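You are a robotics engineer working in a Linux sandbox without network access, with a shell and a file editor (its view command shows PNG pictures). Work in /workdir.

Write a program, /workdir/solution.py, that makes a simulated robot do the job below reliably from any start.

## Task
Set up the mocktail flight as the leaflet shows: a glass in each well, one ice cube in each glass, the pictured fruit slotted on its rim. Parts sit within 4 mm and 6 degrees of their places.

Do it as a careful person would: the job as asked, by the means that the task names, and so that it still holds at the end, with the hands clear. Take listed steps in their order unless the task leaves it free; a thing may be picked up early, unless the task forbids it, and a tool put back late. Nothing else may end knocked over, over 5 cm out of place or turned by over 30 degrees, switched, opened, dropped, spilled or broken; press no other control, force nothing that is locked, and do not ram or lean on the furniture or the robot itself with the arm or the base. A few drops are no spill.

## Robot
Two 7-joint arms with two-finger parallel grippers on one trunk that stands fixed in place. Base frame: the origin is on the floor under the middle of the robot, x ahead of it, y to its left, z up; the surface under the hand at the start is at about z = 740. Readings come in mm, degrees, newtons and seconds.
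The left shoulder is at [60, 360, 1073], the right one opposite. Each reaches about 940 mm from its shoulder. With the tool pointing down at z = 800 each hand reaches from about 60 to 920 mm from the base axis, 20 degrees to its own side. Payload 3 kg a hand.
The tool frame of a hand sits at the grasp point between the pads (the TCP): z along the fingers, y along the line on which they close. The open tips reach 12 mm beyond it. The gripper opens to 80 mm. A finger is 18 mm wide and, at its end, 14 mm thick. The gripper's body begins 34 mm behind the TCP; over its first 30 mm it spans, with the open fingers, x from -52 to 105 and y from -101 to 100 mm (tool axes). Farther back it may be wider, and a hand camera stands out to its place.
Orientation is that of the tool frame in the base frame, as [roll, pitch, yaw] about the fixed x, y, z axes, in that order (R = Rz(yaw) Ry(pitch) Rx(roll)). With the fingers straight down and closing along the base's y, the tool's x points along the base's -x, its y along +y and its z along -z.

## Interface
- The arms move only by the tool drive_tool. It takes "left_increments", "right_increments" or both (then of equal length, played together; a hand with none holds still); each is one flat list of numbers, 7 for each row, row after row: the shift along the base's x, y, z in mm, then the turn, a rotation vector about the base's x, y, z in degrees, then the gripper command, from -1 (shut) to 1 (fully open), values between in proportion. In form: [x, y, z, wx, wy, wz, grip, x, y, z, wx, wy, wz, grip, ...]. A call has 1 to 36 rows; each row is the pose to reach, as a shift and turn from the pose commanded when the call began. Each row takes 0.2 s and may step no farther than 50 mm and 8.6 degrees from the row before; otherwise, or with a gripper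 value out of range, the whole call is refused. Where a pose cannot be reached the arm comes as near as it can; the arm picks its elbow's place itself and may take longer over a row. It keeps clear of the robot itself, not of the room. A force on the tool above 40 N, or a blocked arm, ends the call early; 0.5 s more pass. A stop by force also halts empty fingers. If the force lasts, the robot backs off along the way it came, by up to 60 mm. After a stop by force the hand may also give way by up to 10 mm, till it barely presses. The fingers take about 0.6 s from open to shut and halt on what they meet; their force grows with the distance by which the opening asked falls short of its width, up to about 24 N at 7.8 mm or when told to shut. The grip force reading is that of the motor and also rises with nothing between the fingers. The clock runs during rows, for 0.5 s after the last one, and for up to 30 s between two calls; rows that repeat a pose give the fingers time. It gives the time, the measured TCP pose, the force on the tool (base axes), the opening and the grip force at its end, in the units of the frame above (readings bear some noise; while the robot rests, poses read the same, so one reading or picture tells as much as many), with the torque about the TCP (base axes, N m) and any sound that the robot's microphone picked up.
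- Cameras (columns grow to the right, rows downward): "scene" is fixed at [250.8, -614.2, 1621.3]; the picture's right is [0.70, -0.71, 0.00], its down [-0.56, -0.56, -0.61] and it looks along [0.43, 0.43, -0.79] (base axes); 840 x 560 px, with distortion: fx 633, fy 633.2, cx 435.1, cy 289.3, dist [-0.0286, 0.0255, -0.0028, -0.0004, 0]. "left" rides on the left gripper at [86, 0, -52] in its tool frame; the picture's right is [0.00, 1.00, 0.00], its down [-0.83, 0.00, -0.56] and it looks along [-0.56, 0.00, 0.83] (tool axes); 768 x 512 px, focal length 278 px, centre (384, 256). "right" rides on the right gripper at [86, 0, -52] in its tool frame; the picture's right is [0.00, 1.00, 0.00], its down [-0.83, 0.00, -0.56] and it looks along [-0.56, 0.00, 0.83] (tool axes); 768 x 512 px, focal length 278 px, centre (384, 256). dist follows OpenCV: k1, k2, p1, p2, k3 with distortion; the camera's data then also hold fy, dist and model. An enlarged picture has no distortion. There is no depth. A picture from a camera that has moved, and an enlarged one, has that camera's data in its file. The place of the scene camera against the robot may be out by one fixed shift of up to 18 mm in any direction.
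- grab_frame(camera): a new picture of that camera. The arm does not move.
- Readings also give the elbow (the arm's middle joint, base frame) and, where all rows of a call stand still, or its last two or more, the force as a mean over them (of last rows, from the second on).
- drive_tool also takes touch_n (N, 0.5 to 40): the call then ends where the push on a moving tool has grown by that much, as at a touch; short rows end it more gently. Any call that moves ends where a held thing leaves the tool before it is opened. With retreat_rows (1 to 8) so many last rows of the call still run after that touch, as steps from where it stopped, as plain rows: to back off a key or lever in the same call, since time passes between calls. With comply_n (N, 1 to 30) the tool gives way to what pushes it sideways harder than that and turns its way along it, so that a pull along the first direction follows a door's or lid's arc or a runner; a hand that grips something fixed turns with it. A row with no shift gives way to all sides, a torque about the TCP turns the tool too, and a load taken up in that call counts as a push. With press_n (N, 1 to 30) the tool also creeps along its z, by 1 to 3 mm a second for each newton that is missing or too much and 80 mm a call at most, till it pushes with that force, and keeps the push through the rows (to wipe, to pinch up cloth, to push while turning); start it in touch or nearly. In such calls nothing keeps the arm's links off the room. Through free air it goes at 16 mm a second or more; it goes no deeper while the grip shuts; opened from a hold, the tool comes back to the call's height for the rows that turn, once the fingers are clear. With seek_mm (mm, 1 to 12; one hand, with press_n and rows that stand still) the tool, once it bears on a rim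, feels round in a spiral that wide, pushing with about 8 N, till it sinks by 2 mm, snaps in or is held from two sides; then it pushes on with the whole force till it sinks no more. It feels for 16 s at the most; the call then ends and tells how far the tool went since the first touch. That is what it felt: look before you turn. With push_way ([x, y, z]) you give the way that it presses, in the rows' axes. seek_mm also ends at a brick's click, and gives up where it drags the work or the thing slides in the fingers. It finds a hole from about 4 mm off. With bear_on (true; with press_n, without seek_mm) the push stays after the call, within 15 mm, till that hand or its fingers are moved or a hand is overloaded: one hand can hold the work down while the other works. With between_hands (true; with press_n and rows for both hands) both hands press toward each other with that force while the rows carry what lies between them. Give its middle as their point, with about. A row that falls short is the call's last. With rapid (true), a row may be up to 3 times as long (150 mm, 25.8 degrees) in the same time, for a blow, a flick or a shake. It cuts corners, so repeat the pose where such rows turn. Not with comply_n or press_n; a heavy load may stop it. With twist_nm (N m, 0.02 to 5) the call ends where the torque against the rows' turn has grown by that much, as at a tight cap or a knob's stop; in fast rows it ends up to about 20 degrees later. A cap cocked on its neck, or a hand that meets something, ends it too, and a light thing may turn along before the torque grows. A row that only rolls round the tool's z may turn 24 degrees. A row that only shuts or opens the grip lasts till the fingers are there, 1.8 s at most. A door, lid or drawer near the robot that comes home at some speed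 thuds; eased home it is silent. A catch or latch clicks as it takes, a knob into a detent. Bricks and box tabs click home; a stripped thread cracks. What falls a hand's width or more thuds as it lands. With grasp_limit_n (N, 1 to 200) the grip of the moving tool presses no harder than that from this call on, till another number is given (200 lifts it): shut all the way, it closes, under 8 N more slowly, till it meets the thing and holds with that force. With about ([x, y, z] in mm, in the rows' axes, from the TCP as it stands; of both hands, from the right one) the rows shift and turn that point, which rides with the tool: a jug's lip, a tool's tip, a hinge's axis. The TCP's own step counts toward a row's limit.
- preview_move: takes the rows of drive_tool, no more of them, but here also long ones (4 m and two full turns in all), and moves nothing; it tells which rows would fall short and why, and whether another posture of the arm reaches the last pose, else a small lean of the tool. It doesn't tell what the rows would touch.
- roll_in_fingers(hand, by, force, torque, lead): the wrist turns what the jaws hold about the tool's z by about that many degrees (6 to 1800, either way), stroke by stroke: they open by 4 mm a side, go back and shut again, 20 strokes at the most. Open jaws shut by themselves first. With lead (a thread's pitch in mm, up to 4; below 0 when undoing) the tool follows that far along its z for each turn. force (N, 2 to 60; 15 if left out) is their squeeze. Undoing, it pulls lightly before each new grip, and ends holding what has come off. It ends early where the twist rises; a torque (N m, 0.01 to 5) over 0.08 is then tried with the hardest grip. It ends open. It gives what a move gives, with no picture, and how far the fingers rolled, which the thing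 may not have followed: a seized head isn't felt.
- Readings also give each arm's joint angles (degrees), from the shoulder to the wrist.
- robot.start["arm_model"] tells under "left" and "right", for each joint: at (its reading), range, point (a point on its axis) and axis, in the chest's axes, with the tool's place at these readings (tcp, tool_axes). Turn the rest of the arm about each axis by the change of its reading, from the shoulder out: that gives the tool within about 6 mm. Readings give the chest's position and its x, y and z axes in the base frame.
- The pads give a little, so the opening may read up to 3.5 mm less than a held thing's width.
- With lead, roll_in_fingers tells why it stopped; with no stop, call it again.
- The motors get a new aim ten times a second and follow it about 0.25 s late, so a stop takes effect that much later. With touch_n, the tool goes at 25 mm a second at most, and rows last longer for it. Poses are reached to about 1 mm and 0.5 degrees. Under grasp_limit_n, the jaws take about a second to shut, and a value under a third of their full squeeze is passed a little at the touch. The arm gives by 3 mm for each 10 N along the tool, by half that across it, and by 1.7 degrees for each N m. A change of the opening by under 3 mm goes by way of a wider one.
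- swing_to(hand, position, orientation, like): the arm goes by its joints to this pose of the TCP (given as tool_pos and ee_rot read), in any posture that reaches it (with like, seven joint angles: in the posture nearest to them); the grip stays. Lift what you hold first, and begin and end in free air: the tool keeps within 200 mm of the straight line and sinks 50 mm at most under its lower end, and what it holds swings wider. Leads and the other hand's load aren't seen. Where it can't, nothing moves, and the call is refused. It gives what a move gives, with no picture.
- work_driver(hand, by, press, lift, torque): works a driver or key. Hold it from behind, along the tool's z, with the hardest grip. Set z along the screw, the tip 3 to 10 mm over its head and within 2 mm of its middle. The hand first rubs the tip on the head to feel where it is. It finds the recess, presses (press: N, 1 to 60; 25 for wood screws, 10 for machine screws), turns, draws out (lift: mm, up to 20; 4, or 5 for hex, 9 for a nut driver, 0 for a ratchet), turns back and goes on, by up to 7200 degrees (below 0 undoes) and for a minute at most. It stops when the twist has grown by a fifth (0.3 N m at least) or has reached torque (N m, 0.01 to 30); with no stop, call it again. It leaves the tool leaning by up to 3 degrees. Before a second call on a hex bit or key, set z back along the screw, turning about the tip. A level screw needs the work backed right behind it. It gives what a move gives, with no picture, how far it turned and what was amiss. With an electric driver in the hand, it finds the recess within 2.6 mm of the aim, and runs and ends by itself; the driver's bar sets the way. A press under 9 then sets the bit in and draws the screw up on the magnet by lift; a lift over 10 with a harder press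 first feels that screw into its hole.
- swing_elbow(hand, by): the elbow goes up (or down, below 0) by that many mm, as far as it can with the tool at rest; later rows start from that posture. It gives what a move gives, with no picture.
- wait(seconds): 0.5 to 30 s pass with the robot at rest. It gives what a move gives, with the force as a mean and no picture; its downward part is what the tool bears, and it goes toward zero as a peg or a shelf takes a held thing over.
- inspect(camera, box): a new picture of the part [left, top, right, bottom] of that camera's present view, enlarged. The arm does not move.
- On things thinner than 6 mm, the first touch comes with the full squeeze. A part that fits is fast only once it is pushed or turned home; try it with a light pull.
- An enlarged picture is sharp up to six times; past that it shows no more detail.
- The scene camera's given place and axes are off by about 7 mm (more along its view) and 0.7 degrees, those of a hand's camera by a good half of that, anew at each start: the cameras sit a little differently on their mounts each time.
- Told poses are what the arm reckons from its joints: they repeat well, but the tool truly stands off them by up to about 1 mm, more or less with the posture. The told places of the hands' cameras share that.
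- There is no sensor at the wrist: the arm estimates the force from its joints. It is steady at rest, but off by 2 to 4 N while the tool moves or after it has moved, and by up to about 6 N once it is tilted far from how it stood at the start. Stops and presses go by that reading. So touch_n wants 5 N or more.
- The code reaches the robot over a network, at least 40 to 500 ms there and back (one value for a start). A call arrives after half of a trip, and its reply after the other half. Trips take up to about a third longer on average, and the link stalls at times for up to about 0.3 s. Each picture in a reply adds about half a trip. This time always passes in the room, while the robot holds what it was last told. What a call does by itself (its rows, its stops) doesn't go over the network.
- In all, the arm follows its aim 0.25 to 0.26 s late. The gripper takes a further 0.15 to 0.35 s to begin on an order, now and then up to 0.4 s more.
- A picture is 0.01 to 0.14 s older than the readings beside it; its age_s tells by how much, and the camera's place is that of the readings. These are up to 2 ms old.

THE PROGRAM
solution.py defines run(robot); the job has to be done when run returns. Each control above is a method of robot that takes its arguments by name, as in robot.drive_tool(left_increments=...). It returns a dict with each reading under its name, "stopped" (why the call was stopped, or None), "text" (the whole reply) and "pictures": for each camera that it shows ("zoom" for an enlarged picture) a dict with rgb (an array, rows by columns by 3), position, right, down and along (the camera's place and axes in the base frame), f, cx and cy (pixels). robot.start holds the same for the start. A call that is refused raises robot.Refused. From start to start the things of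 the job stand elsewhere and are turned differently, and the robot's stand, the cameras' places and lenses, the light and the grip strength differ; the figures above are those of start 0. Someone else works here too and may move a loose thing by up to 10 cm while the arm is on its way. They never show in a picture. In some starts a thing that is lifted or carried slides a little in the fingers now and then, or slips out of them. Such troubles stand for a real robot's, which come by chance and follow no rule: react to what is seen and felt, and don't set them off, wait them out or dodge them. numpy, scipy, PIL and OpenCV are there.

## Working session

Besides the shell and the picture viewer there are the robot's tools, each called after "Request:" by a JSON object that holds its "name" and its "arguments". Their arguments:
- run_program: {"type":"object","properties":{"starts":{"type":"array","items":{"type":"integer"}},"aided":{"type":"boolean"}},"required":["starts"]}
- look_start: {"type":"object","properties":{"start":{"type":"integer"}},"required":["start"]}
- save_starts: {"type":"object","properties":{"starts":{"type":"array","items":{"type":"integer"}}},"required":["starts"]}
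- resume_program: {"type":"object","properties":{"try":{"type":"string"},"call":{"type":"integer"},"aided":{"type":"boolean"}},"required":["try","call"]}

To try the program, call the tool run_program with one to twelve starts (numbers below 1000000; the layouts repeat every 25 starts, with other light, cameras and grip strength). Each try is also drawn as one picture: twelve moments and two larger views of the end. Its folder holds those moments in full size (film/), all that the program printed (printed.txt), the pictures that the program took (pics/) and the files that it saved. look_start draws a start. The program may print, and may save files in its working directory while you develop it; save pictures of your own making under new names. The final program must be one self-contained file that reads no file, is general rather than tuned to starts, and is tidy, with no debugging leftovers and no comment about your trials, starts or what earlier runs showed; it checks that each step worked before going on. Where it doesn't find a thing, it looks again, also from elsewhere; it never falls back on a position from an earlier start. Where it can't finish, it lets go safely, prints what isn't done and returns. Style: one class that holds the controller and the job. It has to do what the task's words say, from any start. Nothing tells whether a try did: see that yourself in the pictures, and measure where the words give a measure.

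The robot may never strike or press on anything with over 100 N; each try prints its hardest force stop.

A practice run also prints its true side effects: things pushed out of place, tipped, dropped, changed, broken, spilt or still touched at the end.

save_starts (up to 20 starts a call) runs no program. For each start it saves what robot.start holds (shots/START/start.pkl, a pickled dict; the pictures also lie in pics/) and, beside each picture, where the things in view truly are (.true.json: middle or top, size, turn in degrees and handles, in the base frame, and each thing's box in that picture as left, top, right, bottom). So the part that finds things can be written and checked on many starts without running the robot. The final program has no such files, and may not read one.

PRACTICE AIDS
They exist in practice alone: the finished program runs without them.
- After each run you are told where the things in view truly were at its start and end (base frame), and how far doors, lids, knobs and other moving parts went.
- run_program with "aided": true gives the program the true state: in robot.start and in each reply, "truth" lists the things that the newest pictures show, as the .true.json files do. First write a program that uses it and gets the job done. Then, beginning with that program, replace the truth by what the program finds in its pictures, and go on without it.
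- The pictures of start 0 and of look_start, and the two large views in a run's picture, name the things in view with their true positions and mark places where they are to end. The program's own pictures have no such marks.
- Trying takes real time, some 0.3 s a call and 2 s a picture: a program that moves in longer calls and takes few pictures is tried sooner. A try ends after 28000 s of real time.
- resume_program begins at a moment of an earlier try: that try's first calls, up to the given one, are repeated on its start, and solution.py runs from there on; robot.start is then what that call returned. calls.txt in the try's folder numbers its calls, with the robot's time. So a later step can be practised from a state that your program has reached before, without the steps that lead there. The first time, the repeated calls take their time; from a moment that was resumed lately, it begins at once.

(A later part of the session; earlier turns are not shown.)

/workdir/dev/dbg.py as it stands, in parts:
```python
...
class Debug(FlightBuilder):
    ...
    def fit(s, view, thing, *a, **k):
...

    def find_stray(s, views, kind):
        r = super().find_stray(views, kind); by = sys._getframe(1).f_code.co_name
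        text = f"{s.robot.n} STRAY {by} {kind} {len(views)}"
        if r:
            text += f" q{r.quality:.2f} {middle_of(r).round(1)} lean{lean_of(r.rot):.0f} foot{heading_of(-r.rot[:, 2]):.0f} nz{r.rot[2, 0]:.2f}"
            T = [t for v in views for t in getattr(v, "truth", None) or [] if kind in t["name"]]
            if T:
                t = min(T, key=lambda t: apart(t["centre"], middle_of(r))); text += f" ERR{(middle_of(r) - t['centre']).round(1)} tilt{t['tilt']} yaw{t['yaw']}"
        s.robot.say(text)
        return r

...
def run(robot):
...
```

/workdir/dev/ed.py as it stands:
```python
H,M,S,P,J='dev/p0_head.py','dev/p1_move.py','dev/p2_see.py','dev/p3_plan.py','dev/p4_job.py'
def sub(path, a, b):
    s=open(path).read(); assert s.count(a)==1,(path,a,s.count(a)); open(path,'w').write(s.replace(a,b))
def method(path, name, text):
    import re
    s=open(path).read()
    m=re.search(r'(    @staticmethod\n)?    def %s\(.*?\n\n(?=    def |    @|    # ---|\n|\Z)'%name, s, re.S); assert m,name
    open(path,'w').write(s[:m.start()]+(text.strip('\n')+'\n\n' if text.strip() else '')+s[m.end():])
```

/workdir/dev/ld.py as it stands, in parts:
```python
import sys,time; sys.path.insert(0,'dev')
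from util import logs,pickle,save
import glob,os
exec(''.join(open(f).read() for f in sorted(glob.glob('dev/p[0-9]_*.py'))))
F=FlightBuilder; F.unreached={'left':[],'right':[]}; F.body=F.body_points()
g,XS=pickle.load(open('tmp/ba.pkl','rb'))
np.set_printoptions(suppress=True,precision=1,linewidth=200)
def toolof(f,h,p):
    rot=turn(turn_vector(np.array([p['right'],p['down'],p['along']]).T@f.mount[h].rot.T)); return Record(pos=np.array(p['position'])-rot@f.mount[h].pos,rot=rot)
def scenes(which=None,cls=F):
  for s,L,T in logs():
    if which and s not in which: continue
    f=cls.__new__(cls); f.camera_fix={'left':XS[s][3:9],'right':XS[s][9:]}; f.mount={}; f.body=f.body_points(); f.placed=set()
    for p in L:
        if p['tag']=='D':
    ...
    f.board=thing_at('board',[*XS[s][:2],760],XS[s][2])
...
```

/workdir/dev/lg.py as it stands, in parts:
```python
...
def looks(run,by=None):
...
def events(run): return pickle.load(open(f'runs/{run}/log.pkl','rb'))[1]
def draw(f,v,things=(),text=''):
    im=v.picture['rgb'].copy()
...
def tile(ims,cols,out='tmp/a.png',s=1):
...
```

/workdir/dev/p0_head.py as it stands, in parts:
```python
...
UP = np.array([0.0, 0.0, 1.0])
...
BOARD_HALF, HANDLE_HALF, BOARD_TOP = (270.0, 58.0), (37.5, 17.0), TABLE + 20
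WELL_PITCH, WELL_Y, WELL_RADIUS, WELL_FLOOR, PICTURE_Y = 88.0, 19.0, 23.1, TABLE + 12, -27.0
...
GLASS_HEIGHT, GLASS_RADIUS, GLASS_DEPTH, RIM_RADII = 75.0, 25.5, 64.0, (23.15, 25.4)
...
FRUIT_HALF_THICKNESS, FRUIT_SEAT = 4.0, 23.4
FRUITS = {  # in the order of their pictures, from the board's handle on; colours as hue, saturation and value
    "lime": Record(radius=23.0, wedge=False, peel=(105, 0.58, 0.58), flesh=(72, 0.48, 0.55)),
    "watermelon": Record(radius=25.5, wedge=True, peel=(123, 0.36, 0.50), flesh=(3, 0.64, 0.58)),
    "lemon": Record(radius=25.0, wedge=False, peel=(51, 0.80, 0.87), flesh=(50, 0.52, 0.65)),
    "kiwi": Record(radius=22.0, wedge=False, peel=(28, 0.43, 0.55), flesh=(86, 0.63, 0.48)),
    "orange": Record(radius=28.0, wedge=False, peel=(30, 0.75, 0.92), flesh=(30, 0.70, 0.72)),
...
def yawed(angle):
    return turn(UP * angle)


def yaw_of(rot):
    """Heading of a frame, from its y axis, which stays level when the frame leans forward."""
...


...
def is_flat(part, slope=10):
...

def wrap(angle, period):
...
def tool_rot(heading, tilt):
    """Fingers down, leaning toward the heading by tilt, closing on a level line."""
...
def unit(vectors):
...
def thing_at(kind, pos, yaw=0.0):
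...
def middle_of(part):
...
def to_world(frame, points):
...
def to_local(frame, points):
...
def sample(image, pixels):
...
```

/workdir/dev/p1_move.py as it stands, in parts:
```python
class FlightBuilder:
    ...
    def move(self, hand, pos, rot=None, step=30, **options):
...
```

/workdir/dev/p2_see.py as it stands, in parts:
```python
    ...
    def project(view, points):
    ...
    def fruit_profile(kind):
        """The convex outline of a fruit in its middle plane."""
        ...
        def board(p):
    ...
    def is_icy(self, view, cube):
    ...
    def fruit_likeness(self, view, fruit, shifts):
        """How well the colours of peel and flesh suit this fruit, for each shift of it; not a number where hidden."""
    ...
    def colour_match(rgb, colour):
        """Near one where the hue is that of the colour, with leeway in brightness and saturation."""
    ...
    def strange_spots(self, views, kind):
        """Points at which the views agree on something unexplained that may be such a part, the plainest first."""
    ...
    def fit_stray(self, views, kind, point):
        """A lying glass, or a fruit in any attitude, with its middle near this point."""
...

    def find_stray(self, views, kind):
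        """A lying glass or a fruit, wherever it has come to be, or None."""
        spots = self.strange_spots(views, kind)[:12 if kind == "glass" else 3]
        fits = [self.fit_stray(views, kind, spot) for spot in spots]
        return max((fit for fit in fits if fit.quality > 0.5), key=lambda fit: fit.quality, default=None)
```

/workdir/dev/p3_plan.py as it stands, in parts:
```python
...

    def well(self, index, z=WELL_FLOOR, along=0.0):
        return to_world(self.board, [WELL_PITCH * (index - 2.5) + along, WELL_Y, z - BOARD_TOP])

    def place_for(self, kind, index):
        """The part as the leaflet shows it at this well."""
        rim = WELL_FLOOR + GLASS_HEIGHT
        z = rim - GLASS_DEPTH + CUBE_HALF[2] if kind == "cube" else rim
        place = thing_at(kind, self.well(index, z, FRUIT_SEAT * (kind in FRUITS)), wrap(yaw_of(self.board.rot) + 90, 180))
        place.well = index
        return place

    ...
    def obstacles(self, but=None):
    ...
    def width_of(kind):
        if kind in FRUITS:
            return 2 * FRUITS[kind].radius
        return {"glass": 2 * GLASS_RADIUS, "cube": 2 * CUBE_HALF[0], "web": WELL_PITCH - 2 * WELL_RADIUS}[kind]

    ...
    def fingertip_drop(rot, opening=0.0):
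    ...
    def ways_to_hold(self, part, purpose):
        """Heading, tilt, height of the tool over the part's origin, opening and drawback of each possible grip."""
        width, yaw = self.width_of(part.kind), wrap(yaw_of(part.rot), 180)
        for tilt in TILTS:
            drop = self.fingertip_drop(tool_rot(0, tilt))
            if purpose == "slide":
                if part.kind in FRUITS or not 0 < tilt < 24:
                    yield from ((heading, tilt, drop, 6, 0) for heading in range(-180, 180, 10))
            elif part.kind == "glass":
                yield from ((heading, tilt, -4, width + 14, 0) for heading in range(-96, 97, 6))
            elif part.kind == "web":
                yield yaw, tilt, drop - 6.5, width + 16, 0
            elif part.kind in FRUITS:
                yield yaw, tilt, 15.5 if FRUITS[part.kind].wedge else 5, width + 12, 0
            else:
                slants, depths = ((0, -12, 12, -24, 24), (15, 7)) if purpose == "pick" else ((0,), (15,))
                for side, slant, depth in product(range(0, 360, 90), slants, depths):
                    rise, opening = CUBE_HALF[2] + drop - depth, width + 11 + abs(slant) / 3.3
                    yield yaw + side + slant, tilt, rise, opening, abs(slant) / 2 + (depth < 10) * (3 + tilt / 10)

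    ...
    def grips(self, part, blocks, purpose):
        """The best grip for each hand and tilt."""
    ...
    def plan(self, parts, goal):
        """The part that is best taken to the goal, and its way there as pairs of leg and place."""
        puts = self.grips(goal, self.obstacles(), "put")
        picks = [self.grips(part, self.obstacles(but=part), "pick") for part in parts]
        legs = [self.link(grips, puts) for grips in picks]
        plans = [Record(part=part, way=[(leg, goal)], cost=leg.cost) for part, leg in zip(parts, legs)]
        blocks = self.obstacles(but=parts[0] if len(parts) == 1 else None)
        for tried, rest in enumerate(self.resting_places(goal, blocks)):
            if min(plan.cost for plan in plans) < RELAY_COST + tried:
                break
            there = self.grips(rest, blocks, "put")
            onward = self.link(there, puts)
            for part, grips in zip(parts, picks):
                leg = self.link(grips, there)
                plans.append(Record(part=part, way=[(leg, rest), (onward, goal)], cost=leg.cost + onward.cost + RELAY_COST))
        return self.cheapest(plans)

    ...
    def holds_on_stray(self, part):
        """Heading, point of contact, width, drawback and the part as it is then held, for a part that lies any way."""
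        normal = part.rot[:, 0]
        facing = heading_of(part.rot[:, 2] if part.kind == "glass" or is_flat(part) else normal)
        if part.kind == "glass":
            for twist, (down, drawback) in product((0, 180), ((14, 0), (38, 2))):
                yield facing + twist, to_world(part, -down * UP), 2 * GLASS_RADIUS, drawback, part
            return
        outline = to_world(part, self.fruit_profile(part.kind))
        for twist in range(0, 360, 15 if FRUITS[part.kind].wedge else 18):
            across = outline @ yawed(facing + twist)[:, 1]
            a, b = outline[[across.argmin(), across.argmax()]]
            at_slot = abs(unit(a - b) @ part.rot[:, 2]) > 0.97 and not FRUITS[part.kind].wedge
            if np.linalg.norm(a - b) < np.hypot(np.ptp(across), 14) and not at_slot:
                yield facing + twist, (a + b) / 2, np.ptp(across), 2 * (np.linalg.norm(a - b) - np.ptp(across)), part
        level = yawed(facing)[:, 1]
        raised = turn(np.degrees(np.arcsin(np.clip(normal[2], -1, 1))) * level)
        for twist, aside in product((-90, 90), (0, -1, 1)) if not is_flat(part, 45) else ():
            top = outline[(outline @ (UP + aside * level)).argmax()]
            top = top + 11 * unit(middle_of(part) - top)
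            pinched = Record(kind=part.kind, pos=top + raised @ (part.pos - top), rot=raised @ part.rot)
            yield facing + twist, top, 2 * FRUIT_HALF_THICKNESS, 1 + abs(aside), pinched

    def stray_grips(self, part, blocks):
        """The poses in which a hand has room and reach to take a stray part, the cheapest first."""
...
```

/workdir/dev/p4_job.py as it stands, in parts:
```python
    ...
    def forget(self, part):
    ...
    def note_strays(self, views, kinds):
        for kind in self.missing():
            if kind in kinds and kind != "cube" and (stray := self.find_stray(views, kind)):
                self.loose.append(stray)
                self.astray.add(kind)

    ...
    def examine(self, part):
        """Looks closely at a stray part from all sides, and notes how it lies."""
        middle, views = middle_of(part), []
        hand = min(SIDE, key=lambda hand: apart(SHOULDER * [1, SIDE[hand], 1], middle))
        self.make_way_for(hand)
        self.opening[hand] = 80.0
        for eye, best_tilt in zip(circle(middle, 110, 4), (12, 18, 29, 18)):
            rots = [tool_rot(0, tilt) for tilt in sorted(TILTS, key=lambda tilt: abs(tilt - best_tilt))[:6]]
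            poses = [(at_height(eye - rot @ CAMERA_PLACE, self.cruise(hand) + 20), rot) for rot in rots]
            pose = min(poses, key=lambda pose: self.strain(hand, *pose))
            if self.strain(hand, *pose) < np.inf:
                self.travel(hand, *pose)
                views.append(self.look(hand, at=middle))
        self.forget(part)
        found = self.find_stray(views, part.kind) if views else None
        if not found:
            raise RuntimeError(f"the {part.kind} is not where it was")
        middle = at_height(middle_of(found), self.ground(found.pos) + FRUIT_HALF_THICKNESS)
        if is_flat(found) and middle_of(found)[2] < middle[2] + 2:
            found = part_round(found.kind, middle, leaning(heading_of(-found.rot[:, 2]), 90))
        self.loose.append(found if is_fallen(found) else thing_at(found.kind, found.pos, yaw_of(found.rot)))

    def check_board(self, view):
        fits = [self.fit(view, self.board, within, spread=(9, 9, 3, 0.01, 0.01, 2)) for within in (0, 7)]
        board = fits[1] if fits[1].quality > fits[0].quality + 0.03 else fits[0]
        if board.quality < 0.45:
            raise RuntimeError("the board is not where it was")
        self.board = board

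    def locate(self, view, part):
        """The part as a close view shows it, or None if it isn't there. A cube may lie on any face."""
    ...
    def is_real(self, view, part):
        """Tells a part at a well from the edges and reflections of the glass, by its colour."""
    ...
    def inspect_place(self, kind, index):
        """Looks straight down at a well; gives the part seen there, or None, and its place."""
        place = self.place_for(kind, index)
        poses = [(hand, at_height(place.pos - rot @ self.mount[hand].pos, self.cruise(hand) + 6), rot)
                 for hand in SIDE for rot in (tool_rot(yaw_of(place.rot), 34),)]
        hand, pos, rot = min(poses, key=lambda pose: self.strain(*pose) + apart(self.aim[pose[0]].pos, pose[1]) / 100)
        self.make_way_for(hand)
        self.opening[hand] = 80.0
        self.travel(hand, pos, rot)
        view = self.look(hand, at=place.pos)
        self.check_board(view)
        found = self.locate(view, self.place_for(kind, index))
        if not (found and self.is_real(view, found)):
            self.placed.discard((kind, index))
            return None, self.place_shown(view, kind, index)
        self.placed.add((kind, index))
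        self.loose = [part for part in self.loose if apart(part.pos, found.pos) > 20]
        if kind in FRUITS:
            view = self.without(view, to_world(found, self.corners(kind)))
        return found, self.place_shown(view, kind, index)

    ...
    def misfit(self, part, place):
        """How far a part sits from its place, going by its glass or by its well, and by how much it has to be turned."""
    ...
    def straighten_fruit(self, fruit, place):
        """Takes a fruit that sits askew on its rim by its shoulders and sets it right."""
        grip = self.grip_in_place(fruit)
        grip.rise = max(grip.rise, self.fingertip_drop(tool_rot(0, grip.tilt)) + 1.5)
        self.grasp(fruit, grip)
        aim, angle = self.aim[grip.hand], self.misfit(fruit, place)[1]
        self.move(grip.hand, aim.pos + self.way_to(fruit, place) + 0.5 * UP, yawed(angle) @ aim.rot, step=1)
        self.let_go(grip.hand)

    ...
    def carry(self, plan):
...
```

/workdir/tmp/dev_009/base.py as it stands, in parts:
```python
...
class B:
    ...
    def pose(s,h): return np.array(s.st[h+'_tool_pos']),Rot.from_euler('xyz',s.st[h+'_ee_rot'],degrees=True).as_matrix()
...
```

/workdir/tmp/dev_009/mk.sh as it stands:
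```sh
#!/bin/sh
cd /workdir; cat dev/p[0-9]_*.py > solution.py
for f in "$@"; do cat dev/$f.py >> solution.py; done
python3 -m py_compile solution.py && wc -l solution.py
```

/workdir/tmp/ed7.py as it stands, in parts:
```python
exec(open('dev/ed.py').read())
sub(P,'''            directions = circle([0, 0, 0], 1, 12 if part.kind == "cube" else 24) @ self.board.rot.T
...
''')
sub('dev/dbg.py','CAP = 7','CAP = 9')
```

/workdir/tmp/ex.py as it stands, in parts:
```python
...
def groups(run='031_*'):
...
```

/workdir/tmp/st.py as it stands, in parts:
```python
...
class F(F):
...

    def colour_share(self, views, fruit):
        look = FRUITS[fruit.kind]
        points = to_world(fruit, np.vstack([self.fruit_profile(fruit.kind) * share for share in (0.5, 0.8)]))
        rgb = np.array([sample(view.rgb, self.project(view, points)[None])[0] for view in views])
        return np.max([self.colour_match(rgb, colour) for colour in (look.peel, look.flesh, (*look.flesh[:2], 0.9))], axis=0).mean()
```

```bash
cd /workdir; grep "^  \(331\|333\|349\|357\|365\|39[0-9]\|40[0-9]\) check_board\|^3[0-9][0-9] SURVEY\|^4[0-9][0-9] SURVEY\|^  37[0-9] let go" runs/033_start155/dbg.txt | cut -c1-150;  cat > tmp/k.py <<'E'
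exec(open('dev/lg.py').read())
for n,h,o,r in events('033_start155'):
    if 353<=n<=355 or 362<=n<=363: print(n,h,o,r[h+'_tool_pos'],r[h+'_contact_force'],bool(r['stopped']))
ims=[]
for f,v in looks('033_start155',[349,357]):
    ims.append(draw(f,v,[f.board]))
tile(ims,2,s=.7)
E
python3 tmp/k.py
```

```text
  331 check_board board q0.75 s0.35 [799.7 -50.9 759.3] y-90.1 l0.0 moved[-0.2  0.1 -0.5]
  331 check_board board q0.75 s0.35 [799.7 -50.9 759.3] y-90.1 l0.0 moved[-0.2  0.1 -0.5]
  331 check_board board q0.75 s0.35 [799.7 -50.9 759.3] y-90.1 l0.0 moved[ 0.  0. -0.]
  331 check_board board q0.75 s0.35 [799.7 -50.9 759.3] y-90.1 l0.0 moved[ 0.  0. -0.]
  349 check_board board q0.91 s0.18 [799.6 -50.7 759.5] y-90.0 l0.0 moved[-0.2  0.2  0.2]
  349 check_board board q0.94 s0.18 [799.6 -55.2 759.4] y-90.0 l0.0 moved[-0.2 -4.3  0.2]
  357 check_board board q0.90 s0.17 [799.4 -55.  759. ] y-89.9 l0.0 moved[-0.2  0.2 -0.4]
  357 check_board board q0.90 s0.17 [799.3 -55.  759. ] y-89.9 l0.0 moved[-0.2  0.2 -0.4]
  365 check_board board q0.92 s0.18 [799.6 -54.9 759.1] y-90.0 l0.0 moved[0.3 0.1 0.1]
  365 check_board board q0.92 s0.18 [799.6 -54.9 759.1] y-90.0 l0.0 moved[0.3 0.1 0.1]
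  378 let go at [ 819.7 -183.8  822.8] F[2.4, -2.9, 0.0] stop False w51.7 q[  28.   54.  -21.   94.  -20.   -7. -137.]
403 SURVEY board[800. -50.] y-90 q0.80 glass0 cube1 fruit6 placed11 rack1 tray1 leaf1
  406 check_board board q0.77 s0.35 [799.7 -50.9 759.3] y-90.0 l0.0 moved[-0.  -0.5 -0.7]
  406 check_board board q0.77 s0.35 [799.7 -50.9 759.3] y-90.0 l0.0 moved[-0.  -0.5 -0.7]
  406 check_board board q0.77 s0.35 [799.7 -50.9 759.3] y-90.0 l0.0 moved[-0.  0. -0.]
  406 check_board board q0.77 s0.35 [799.7 -50.9 759.3] y-90.0 l0.0 moved[-0.  0. -0.]
353 right {} [818.9, -187.7, 834.2] [1.9, -1.1, -2.9] False
354 right {'touch_n': 6} [819.4, -187.1, 831.8] [1.8, -0.9, -1.3] True
355 right {} [819.4, -187.1, 831.8] [2.1, -1.3, -1.4] False
362 right {'touch_n': 6} [818.9, -187.6, 831.5] [0.6, -0.8, -2.5] True
363 right {} [819.2, -187.5, 831.5] [1.0, -0.8, -2.9] False
```

View /workdir/tmp/a.png

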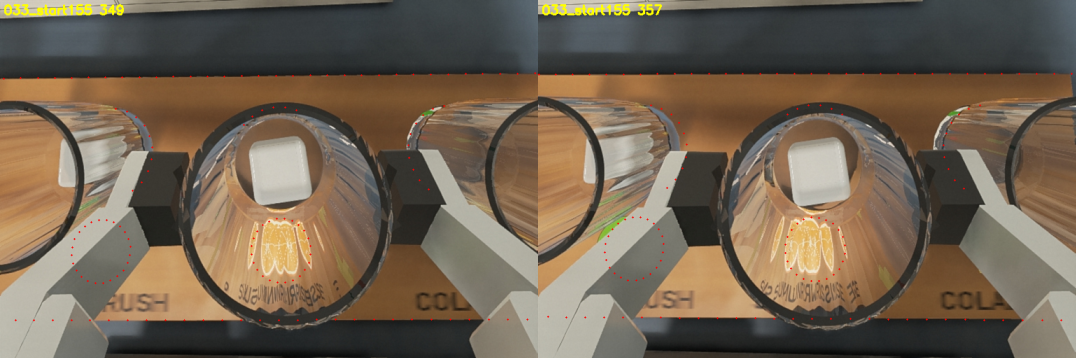

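```bash
cd /workdir; cat > tmp/ed8.py <<'E'
exec(open('dev/ed.py').read())
sub(J,"board = fits[1] if fits[1].quality > fits[0].quality + 0.03 else fits[0]","board = fits[1] if (fits[1].quality - fits[0].quality) * fits[1].seen > 0.02 else fits[0]")
sub(S,'''    def find_stray(self, views, kind):''','''    def colour_share(self, views, fruit):
        """How much of a fruit shows the colour of its flesh or of its peel."""
        inside = np.vstack([self.fruit_profile(fruit.kind) * share for share in (0.3, 0.5, 0.7)])
        points, look = to_world(fruit, inside[(abs(inside[:, 1]) > 5) | (inside[:, 2] > 2)]), FRUITS[fruit.kind]
        colours = np.hstack([sample(view.rgb, self.project(view, points)[None]) for view in views])
        match = np.maximum(self.colour_match(colours, look.flesh), self.colour_match(colours, look.peel))[0]
        shown = np.hstack([self.shown(view, points) for view in views])
        return ((match > 0.2) & shown).sum() / max(shown.sum(), len(points))

    def find_stray(self, views, kind):''')
E
python3 tmp/ed8.py; cat > tmp/ex4.py <<'E'
exec(open('tmp/ex.py').read())
TR={'58':[800,6,779],'61':[886,-104,824]}; seen=set()
for f,V,k,t in groups(sys.argv[1]):
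    c=TR.get(V[0].run[-2:]) or (t and t['centre'])
    if k=='glass' or not c or (k,tuple(c),tuple(np.round(V[0].at,-1))) in seen: continue
    seen.add((k,tuple(c),tuple(np.round(V[0].at,-1)))); out=[]
    spots=[V[0].at]+[s for s in f.strange_spots(V,k)[:3] if np.linalg.norm(s-V[0].at)>15]
    for s in spots:
        r=f.fit_stray(V,k,s); ok=np.linalg.norm(middle_of(r)-c)<7
        if ok or r.quality>.45: print(k,int(ok),f"{r.quality:.2f} {f.colour_share(V,r):.2f}",V[0].run[-3:],V[-1].n)
E
export OMP_NUM_THREADS=1; timeout 570 python3 tmp/ex4.py '03[13]_*' > tmp/o1 & timeout 570 python3 tmp/ex4.py '032_*' > tmp/o2; wait; cat tmp/o1 tmp/o2 | sort -k1,2 -k4,4n | awk '{k=$1" "$2; if(k!=l){printf "\n%s:",k; l=k}; printf " %s/%s",$3,$4}'
```

```text
kiwi 0: 0.51/0.00 0.51/0.00 0.50/0.09 0.61/0.14 0.56/0.16 0.46/0.17 0.61/0.64 0.70/0.66 0.62/0.74 0.59/0.82 0.65/0.83 0.67/0.85
kiwi 1: 0.85/0.85 0.89/0.95 0.93/0.99
lemon 0: 0.46/0.00 0.50/0.00 0.52/0.00 0.53/0.00 0.57/0.00 0.63/0.00 0.72/0.00 0.52/0.04 0.68/0.04 0.58/0.05 0.62/0.09 0.70/0.12 0.65/0.13 0.50/0.15 0.64/0.15 0.46/0.17 0.63/0.22 0.54/0.27 0.51/0.29 0.55/0.32 0.56/0.37
lemon 1: 0.98/0.53 0.95/0.85 0.91/0.88 0.91/0.90 0.91/0.90 0.98/0.91 0.98/0.93 0.98/0.93 0.98/0.94 0.94/0.96 0.96/0.96 0.94/0.98 0.94/0.98 0.95/1.00
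lime 0: 0.50/0.08 0.59/0.10 0.48/0.12 0.66/0.12 0.68/0.14 0.48/0.22 0.48/0.22 0.45/0.27 0.48/0.27 0.46/0.28
lime 1: 0.90/0.91 0.93/0.92 0.90/0.93 0.89/0.94 0.90/0.94 0.92/0.94 0.77/0.95 0.88/0.96 0.91/0.96 0.91/0.97 0.93/0.99 0.74/1.00 0.89/1.00
orange 0: 0.59/0.11 0.63/0.21 0.55/0.37
orange 1: 0.94/0.72 0.89/0.86 0.89/0.97 0.94/0.98
watermelon 0: 0.49/0.00 0.46/0.01 0.64/0.04
watermelon 1: 0.92/0.81 0.81/0.82 0.91/0.83
```

```bash
cd /workdir; cat dev/rs.py | cut -c1-260; cat > tmp/ed9.py <<'E'
exec(open('dev/ed.py').read())
method(S,'colour_share','''
    def flesh_share(self, views, fruit):
        """How much of a fruit's faces shows the colour of its flesh."""
        inside = np.vstack([self.fruit_profile(fruit.kind) * share for share in (0.3, 0.5, 0.7)])
        inside, matches = inside[(abs(inside[:, 1]) > 5) | (inside[:, 2] > 2)], [0.5]
        for view in views:
            facing = unit(to_local(fruit, view.eye))[0]
            points = to_world(fruit, inside + [np.sign(facing) * FRUIT_HALF_THICKNESS, 0, 0])
            match = self.colour_match(sample(view.rgb, self.project(view, points)[None]), FRUITS[fruit.kind].flesh)[0]
            matches += list(match[self.shown(view, points) & (abs(facing) > 0.25)] > 0.15)
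        return np.mean(matches)
''')
method(S,'find_stray','''
    def find_stray(self, views, kind, likely=None):
        """A lying glass or a fruit, at a likely point or wherever else it has come to be, or None."""
        spots = [likely] * (likely is not None) + list(self.strange_spots(views, kind)[:12 if kind == "glass" else 3])
        fits = []
        for spot in spots:
            fits.append(self.fit_stray(views, kind, spot))
            if kind in FRUITS:
                fits[-1].quality *= 0.4 + 0.45 * self.flesh_share(views, fits[-1])
            if fits[-1].quality > 0.72:
                break
        return max((fit for fit in fits if fit.quality > 0.5), key=lambda fit: fit.quality, default=None)
''')
sub(J,'''            if kind in kinds and kind != "cube" and (stray := self.find_stray(views, kind)):
''','''            mouth = self.well(list(FRUITS).index(kind), WELL_FLOOR + GLASS_HEIGHT) if kind in FRUITS else None
            if kind in kinds and kind != "cube" and (stray := self.find_stray(views, kind, mouth)):
''')
sub(J,"self.find_stray(views, part.kind) if views","self.find_stray(views, part.kind, middle) if views")
sub('dev/dbg.py',"def find_stray(s, views, kind):\n        r = super().find_stray(views, kind)","def find_stray(s, views, kind, likely=None):\n        r = super().find_stray(views, kind, likely)")
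method(J,'is_real','''
    def locate_at_well(self, view, place):
        """The part near its place, or None. Its colour tells it from the edges and reflections of the glass."""
        part = self.locate(view, place)
        if part and part.kind in FRUITS:
            peel = self.fruit_likeness(view, part, np.zeros((1, 3)))[0][0]
            return part if part.quality + 0.3 * np.nan_to_num(peel, nan=0.4) > 1.04 else None
        return part if part and (part.kind == "glass" or self.is_icy(view, part)) else None
''')
sub(J,'''        found = self.locate(view, self.place_for(kind, index))
        if not (found and self.is_real(view, found)):
''','''        angles = sorted(range(-180, 180, 18), key=abs) if kind in FRUITS else (0,)
        found = next(filter(None, (self.locate_at_well(view, self.place_for(kind, index, angle)) for angle in angles)), None)
        if not found:
''')
sub(P,'''    def place_for(self, kind, index):
        """The part as the leaflet shows it at this well."""''','''    def place_for(self, kind, index, angle=0):
        """The part as the leaflet shows it at this well, or turned from there by an angle about the well."""''')
sub(P,'''        place = thing_at(kind, self.well(index, z, FRUIT_SEAT * (kind in FRUITS)), wrap(yaw_of(self.board.rot) + 90, 180))
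''','''        heading = yaw_of(self.board.rot) + angle
        seat = FRUIT_SEAT * (kind in FRUITS) * yawed(heading)[:, 0]
        place = thing_at(kind, self.well(index, z) + seat, wrap(heading + 90, 180))
''')
sub(P,'''    def well(self, index, z=WELL_FLOOR, along=0.0):
        return to_world(self.board, [WELL_PITCH * (index - 2.5) + along, WELL_Y, z - BOARD_TOP])''','''    def well(self, index, z=WELL_FLOOR):
        return to_world(self.board, [WELL_PITCH * (index - 2.5), WELL_Y, z - BOARD_TOP])''')
sub(P,'''                yield yaw, tilt, 15.5 if FRUITS[part.kind].wedge else 5, width + 12, 0
''','''                on_rim = purpose == "pick" and part.well is not None
                yield yaw, tilt, drop + 1.5 if on_rim else 15.5 if FRUITS[part.kind].wedge else 5, width + 12, 0
''')
sub(J,'''        grip.rise = max(grip.rise, self.fingertip_drop(tool_rot(0, grip.tilt)) + 1.5)
''','')
sub(J,'''            if kind in FRUITS:
                self.straighten_fruit(part, place)
''','''            if kind in FRUITS and misfit[0] > 8:
                self.carry(self.plan([part], place))
            elif kind in FRUITS:
                self.straighten_fruit(part, place)
''')
sub(P,'puts = self.grips(goal, self.obstacles(), "put")','puts = self.grips(goal, self.obstacles(but=goal), "put")')
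sub(J,'''        self.forget(part)
        self.move(grip.hand, self.aim[grip.hand].pos + 36 * UP, step=8)''','''        self.forget(part)
        if part.kind in FRUITS:
            self.placed.discard((part.kind, part.well))
        self.move(grip.hand, self.aim[grip.hand].pos + 36 * UP, step=8)''')
sub(P,'''        level = yawed(facing)[:, 1]
''','''        level = yawed(facing)[:, 1]
        if not (is_flat(part) or FRUITS[part.kind].wedge):
            shoulders = middle_of(part) + FRUIT_HALF_THICKNESS * normal[2] * normal + 9 * unit(UP - normal[2] * normal)
            yield from ((facing + twist, shoulders, self.width_of(part.kind), 3, part) for twist in (0, 180))
''')
E
python3 tmp/ed9.py; sh dev/mk.sh; cat > tmp/k2.py <<'E'
exec(open('tmp/ex.py').read())
def G(g): return (g.hand[0],round(wrap(yaw_of(g.pose.rot)+180,360)),g.tilt,g.pose.pos,round(g.width),round(g.cost,1))
for f,v in looks('033_start161',[534,567,607]):
    for a in range(-180,180,18):
        r=f.locate_at_well(v,f.place_for('kiwi',3,a))
        if r: print(v.n,a,r.pos,round(yaw_of(r.rot)),round(r.quality,2)); R=r
f.placed.add(('kiwi',3)); f.loose=[p for p in f.loose if p.kind!='kiwi']; print(f.plan([R],f.place_for('kiwi',3)).way[0][0])
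for f,V,k,t in groups('033_start158'):
    if V[-1].n>490: break
    r=f.find_stray(V,k,V[0].at); print(V[-1].n,middle_of(r),r.quality); f.loose.append(r)
    print([G(g) for g in f.stray_grips(r,f.obstacles(but=r))[:3]])
E
OMP_NUM_THREADS=1 python3 tmp/k2.py
```

```text
# rs.py RUN N : state at look N -> dev/xs.py ; resume at the drive call printed
import sys,pickle,base64
L,E=pickle.load(open(f'runs/{sys.argv[1]}/log.pkl','rb'))
l=[l for l in L if l['n']==int(sys.argv[2])][0]
open('dev/xs.py','w').write(f'''

class Debug(Debug):
    def __init__(s, robot):
        import base64
        s.log, s.troubles, s.robot, s.state = [], 0, robot, robot.start
        s.astray, s.sound = set(), set()
        vars(s).update(pickle.loads(base64.b64decode({base64.b64encode(l["state"])!r})))
        s.body = s.body_points(); robot.n = {l["n"]-1}
''')
print('resume at',max(e[0] for e in E if e[0]<l['n']))
2009 solution.py
534 18 [ 885.8 -104.3  827.2] 45 0.95
534 36 [ 885.8 -104.4  827.3] 45 0.95
534 54 [ 885.8 -104.3  827.2] 45 0.95
567 18 [ 885.9 -104.3  826.9] 45 0.98
567 36 [ 885.9 -104.3  826.7] 45 0.98
567 54 [ 885.9 -104.3  826.7] 45 0.98
607 18 [ 885.8 -104.3  827. ] 45 0.95
607 36 [ 885.8 -104.3  827. ] 45 0.95
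607 54 [ 885.8 -104.3  827. ] 45 0.95Traceback (most recent call last):
  File "/workdir/tmp/k2.py", line 7, in <module>
    f.placed.add(('kiwi',3)); f.loose=[p for p in f.loose if p.kind!='kiwi']; print(f.plan([R],f.place_for('kiwi',3)).way[0][0])
                                                                                    ~~~~~~^^^^^^^^^^^^^^^^^^^^^^^^^^^
  File "<string>", line 1168, in plan
  File "<string>", line 1174, in cheapest
RuntimeError: no hand has room and reach for it
```

```bash
cd /workdir && ls dev tmp | head -100 && wc -l dev/p*.py && cat tmp/k2.py
```

```text
dev:
ba.py
base.py
cd.py
cg.py
dbg.py
e1.py
e2.py
e3.py
e4.py
ed.py
ev.py
evs.py
fk.py
ld.py
lg.py
mk.sh
mont.py
p0_head.py
p1_move.py
p2_see.py
p3_plan.py
p4_job.py
rs.py
rt.py
sl.py
sm.py
sv.py
tp.py
tplan.py
truth.py
util.py
x1.py
x2.py
x3.py
xs.py

tmp:
a.png
b.png
ba.pkl
dev_009
e.py
ed1.py
ed2.py
ed3.py
ed4.py
ed5.py
ed6.py
ed7.py
ed8.py
ed9.py
err.txt
ev0.pkl
ev1.pkl
evs.txt
ex.py
ex1.py
ex2.py
ex3.py
ex4.py
fp.py
fp1.pkl
fp2.pkl
g.py
g32.pkl
j.py
j2.py
k.py
k2.py
loose.pkl
m.py
o1
o2
prof
q.py
r.py
rk.py
rounds.pkl
scene10.pkl
scene12.pkl
scene13.pkl
scene2.pkl
scene26.pkl
scene3.pkl
scene4.pkl
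scene5.pkl
scene6.pkl
scene7.pkl
scene8.pkl
scene9.pkl
st.py
strays.pkl
tp1.txt
tp2.txt
tp3.txt
tp4.txt
tp5.txt
tp8.txt
v.py
   172 dev/p0_head.py
   167 dev/p1_move.py
   608 dev/p2_see.py
   469 dev/p3_plan.py
   593 dev/p4_job.py
  2009 total
exec(open('tmp/ex.py').read())
def G(g): return (g.hand[0],round(wrap(yaw_of(g.pose.rot)+180,360)),g.tilt,g.pose.pos,round(g.width),round(g.cost,1))
for f,v in looks('033_start161',[534,567,607]):
    for a in range(-180,180,18):
        r=f.locate_at_well(v,f.place_for('kiwi',3,a))
        if r: print(v.n,a,r.pos,round(yaw_of(r.rot)),round(r.quality,2)); R=r
f.placed.add(('kiwi',3)); f.loose=[p for p in f.loose if p.kind!='kiwi']; print(f.plan([R],f.place_for('kiwi',3)).way[0][0])
for f,V,k,t in groups('033_start158'):
    if V[-1].n>490: break
    r=f.find_stray(V,k,V[0].at); print(V[-1].n,middle_of(r),r.quality); f.loose.append(r)
    print([G(g) for g in f.stray_grips(r,f.obstacles(but=r))[:3]])
```

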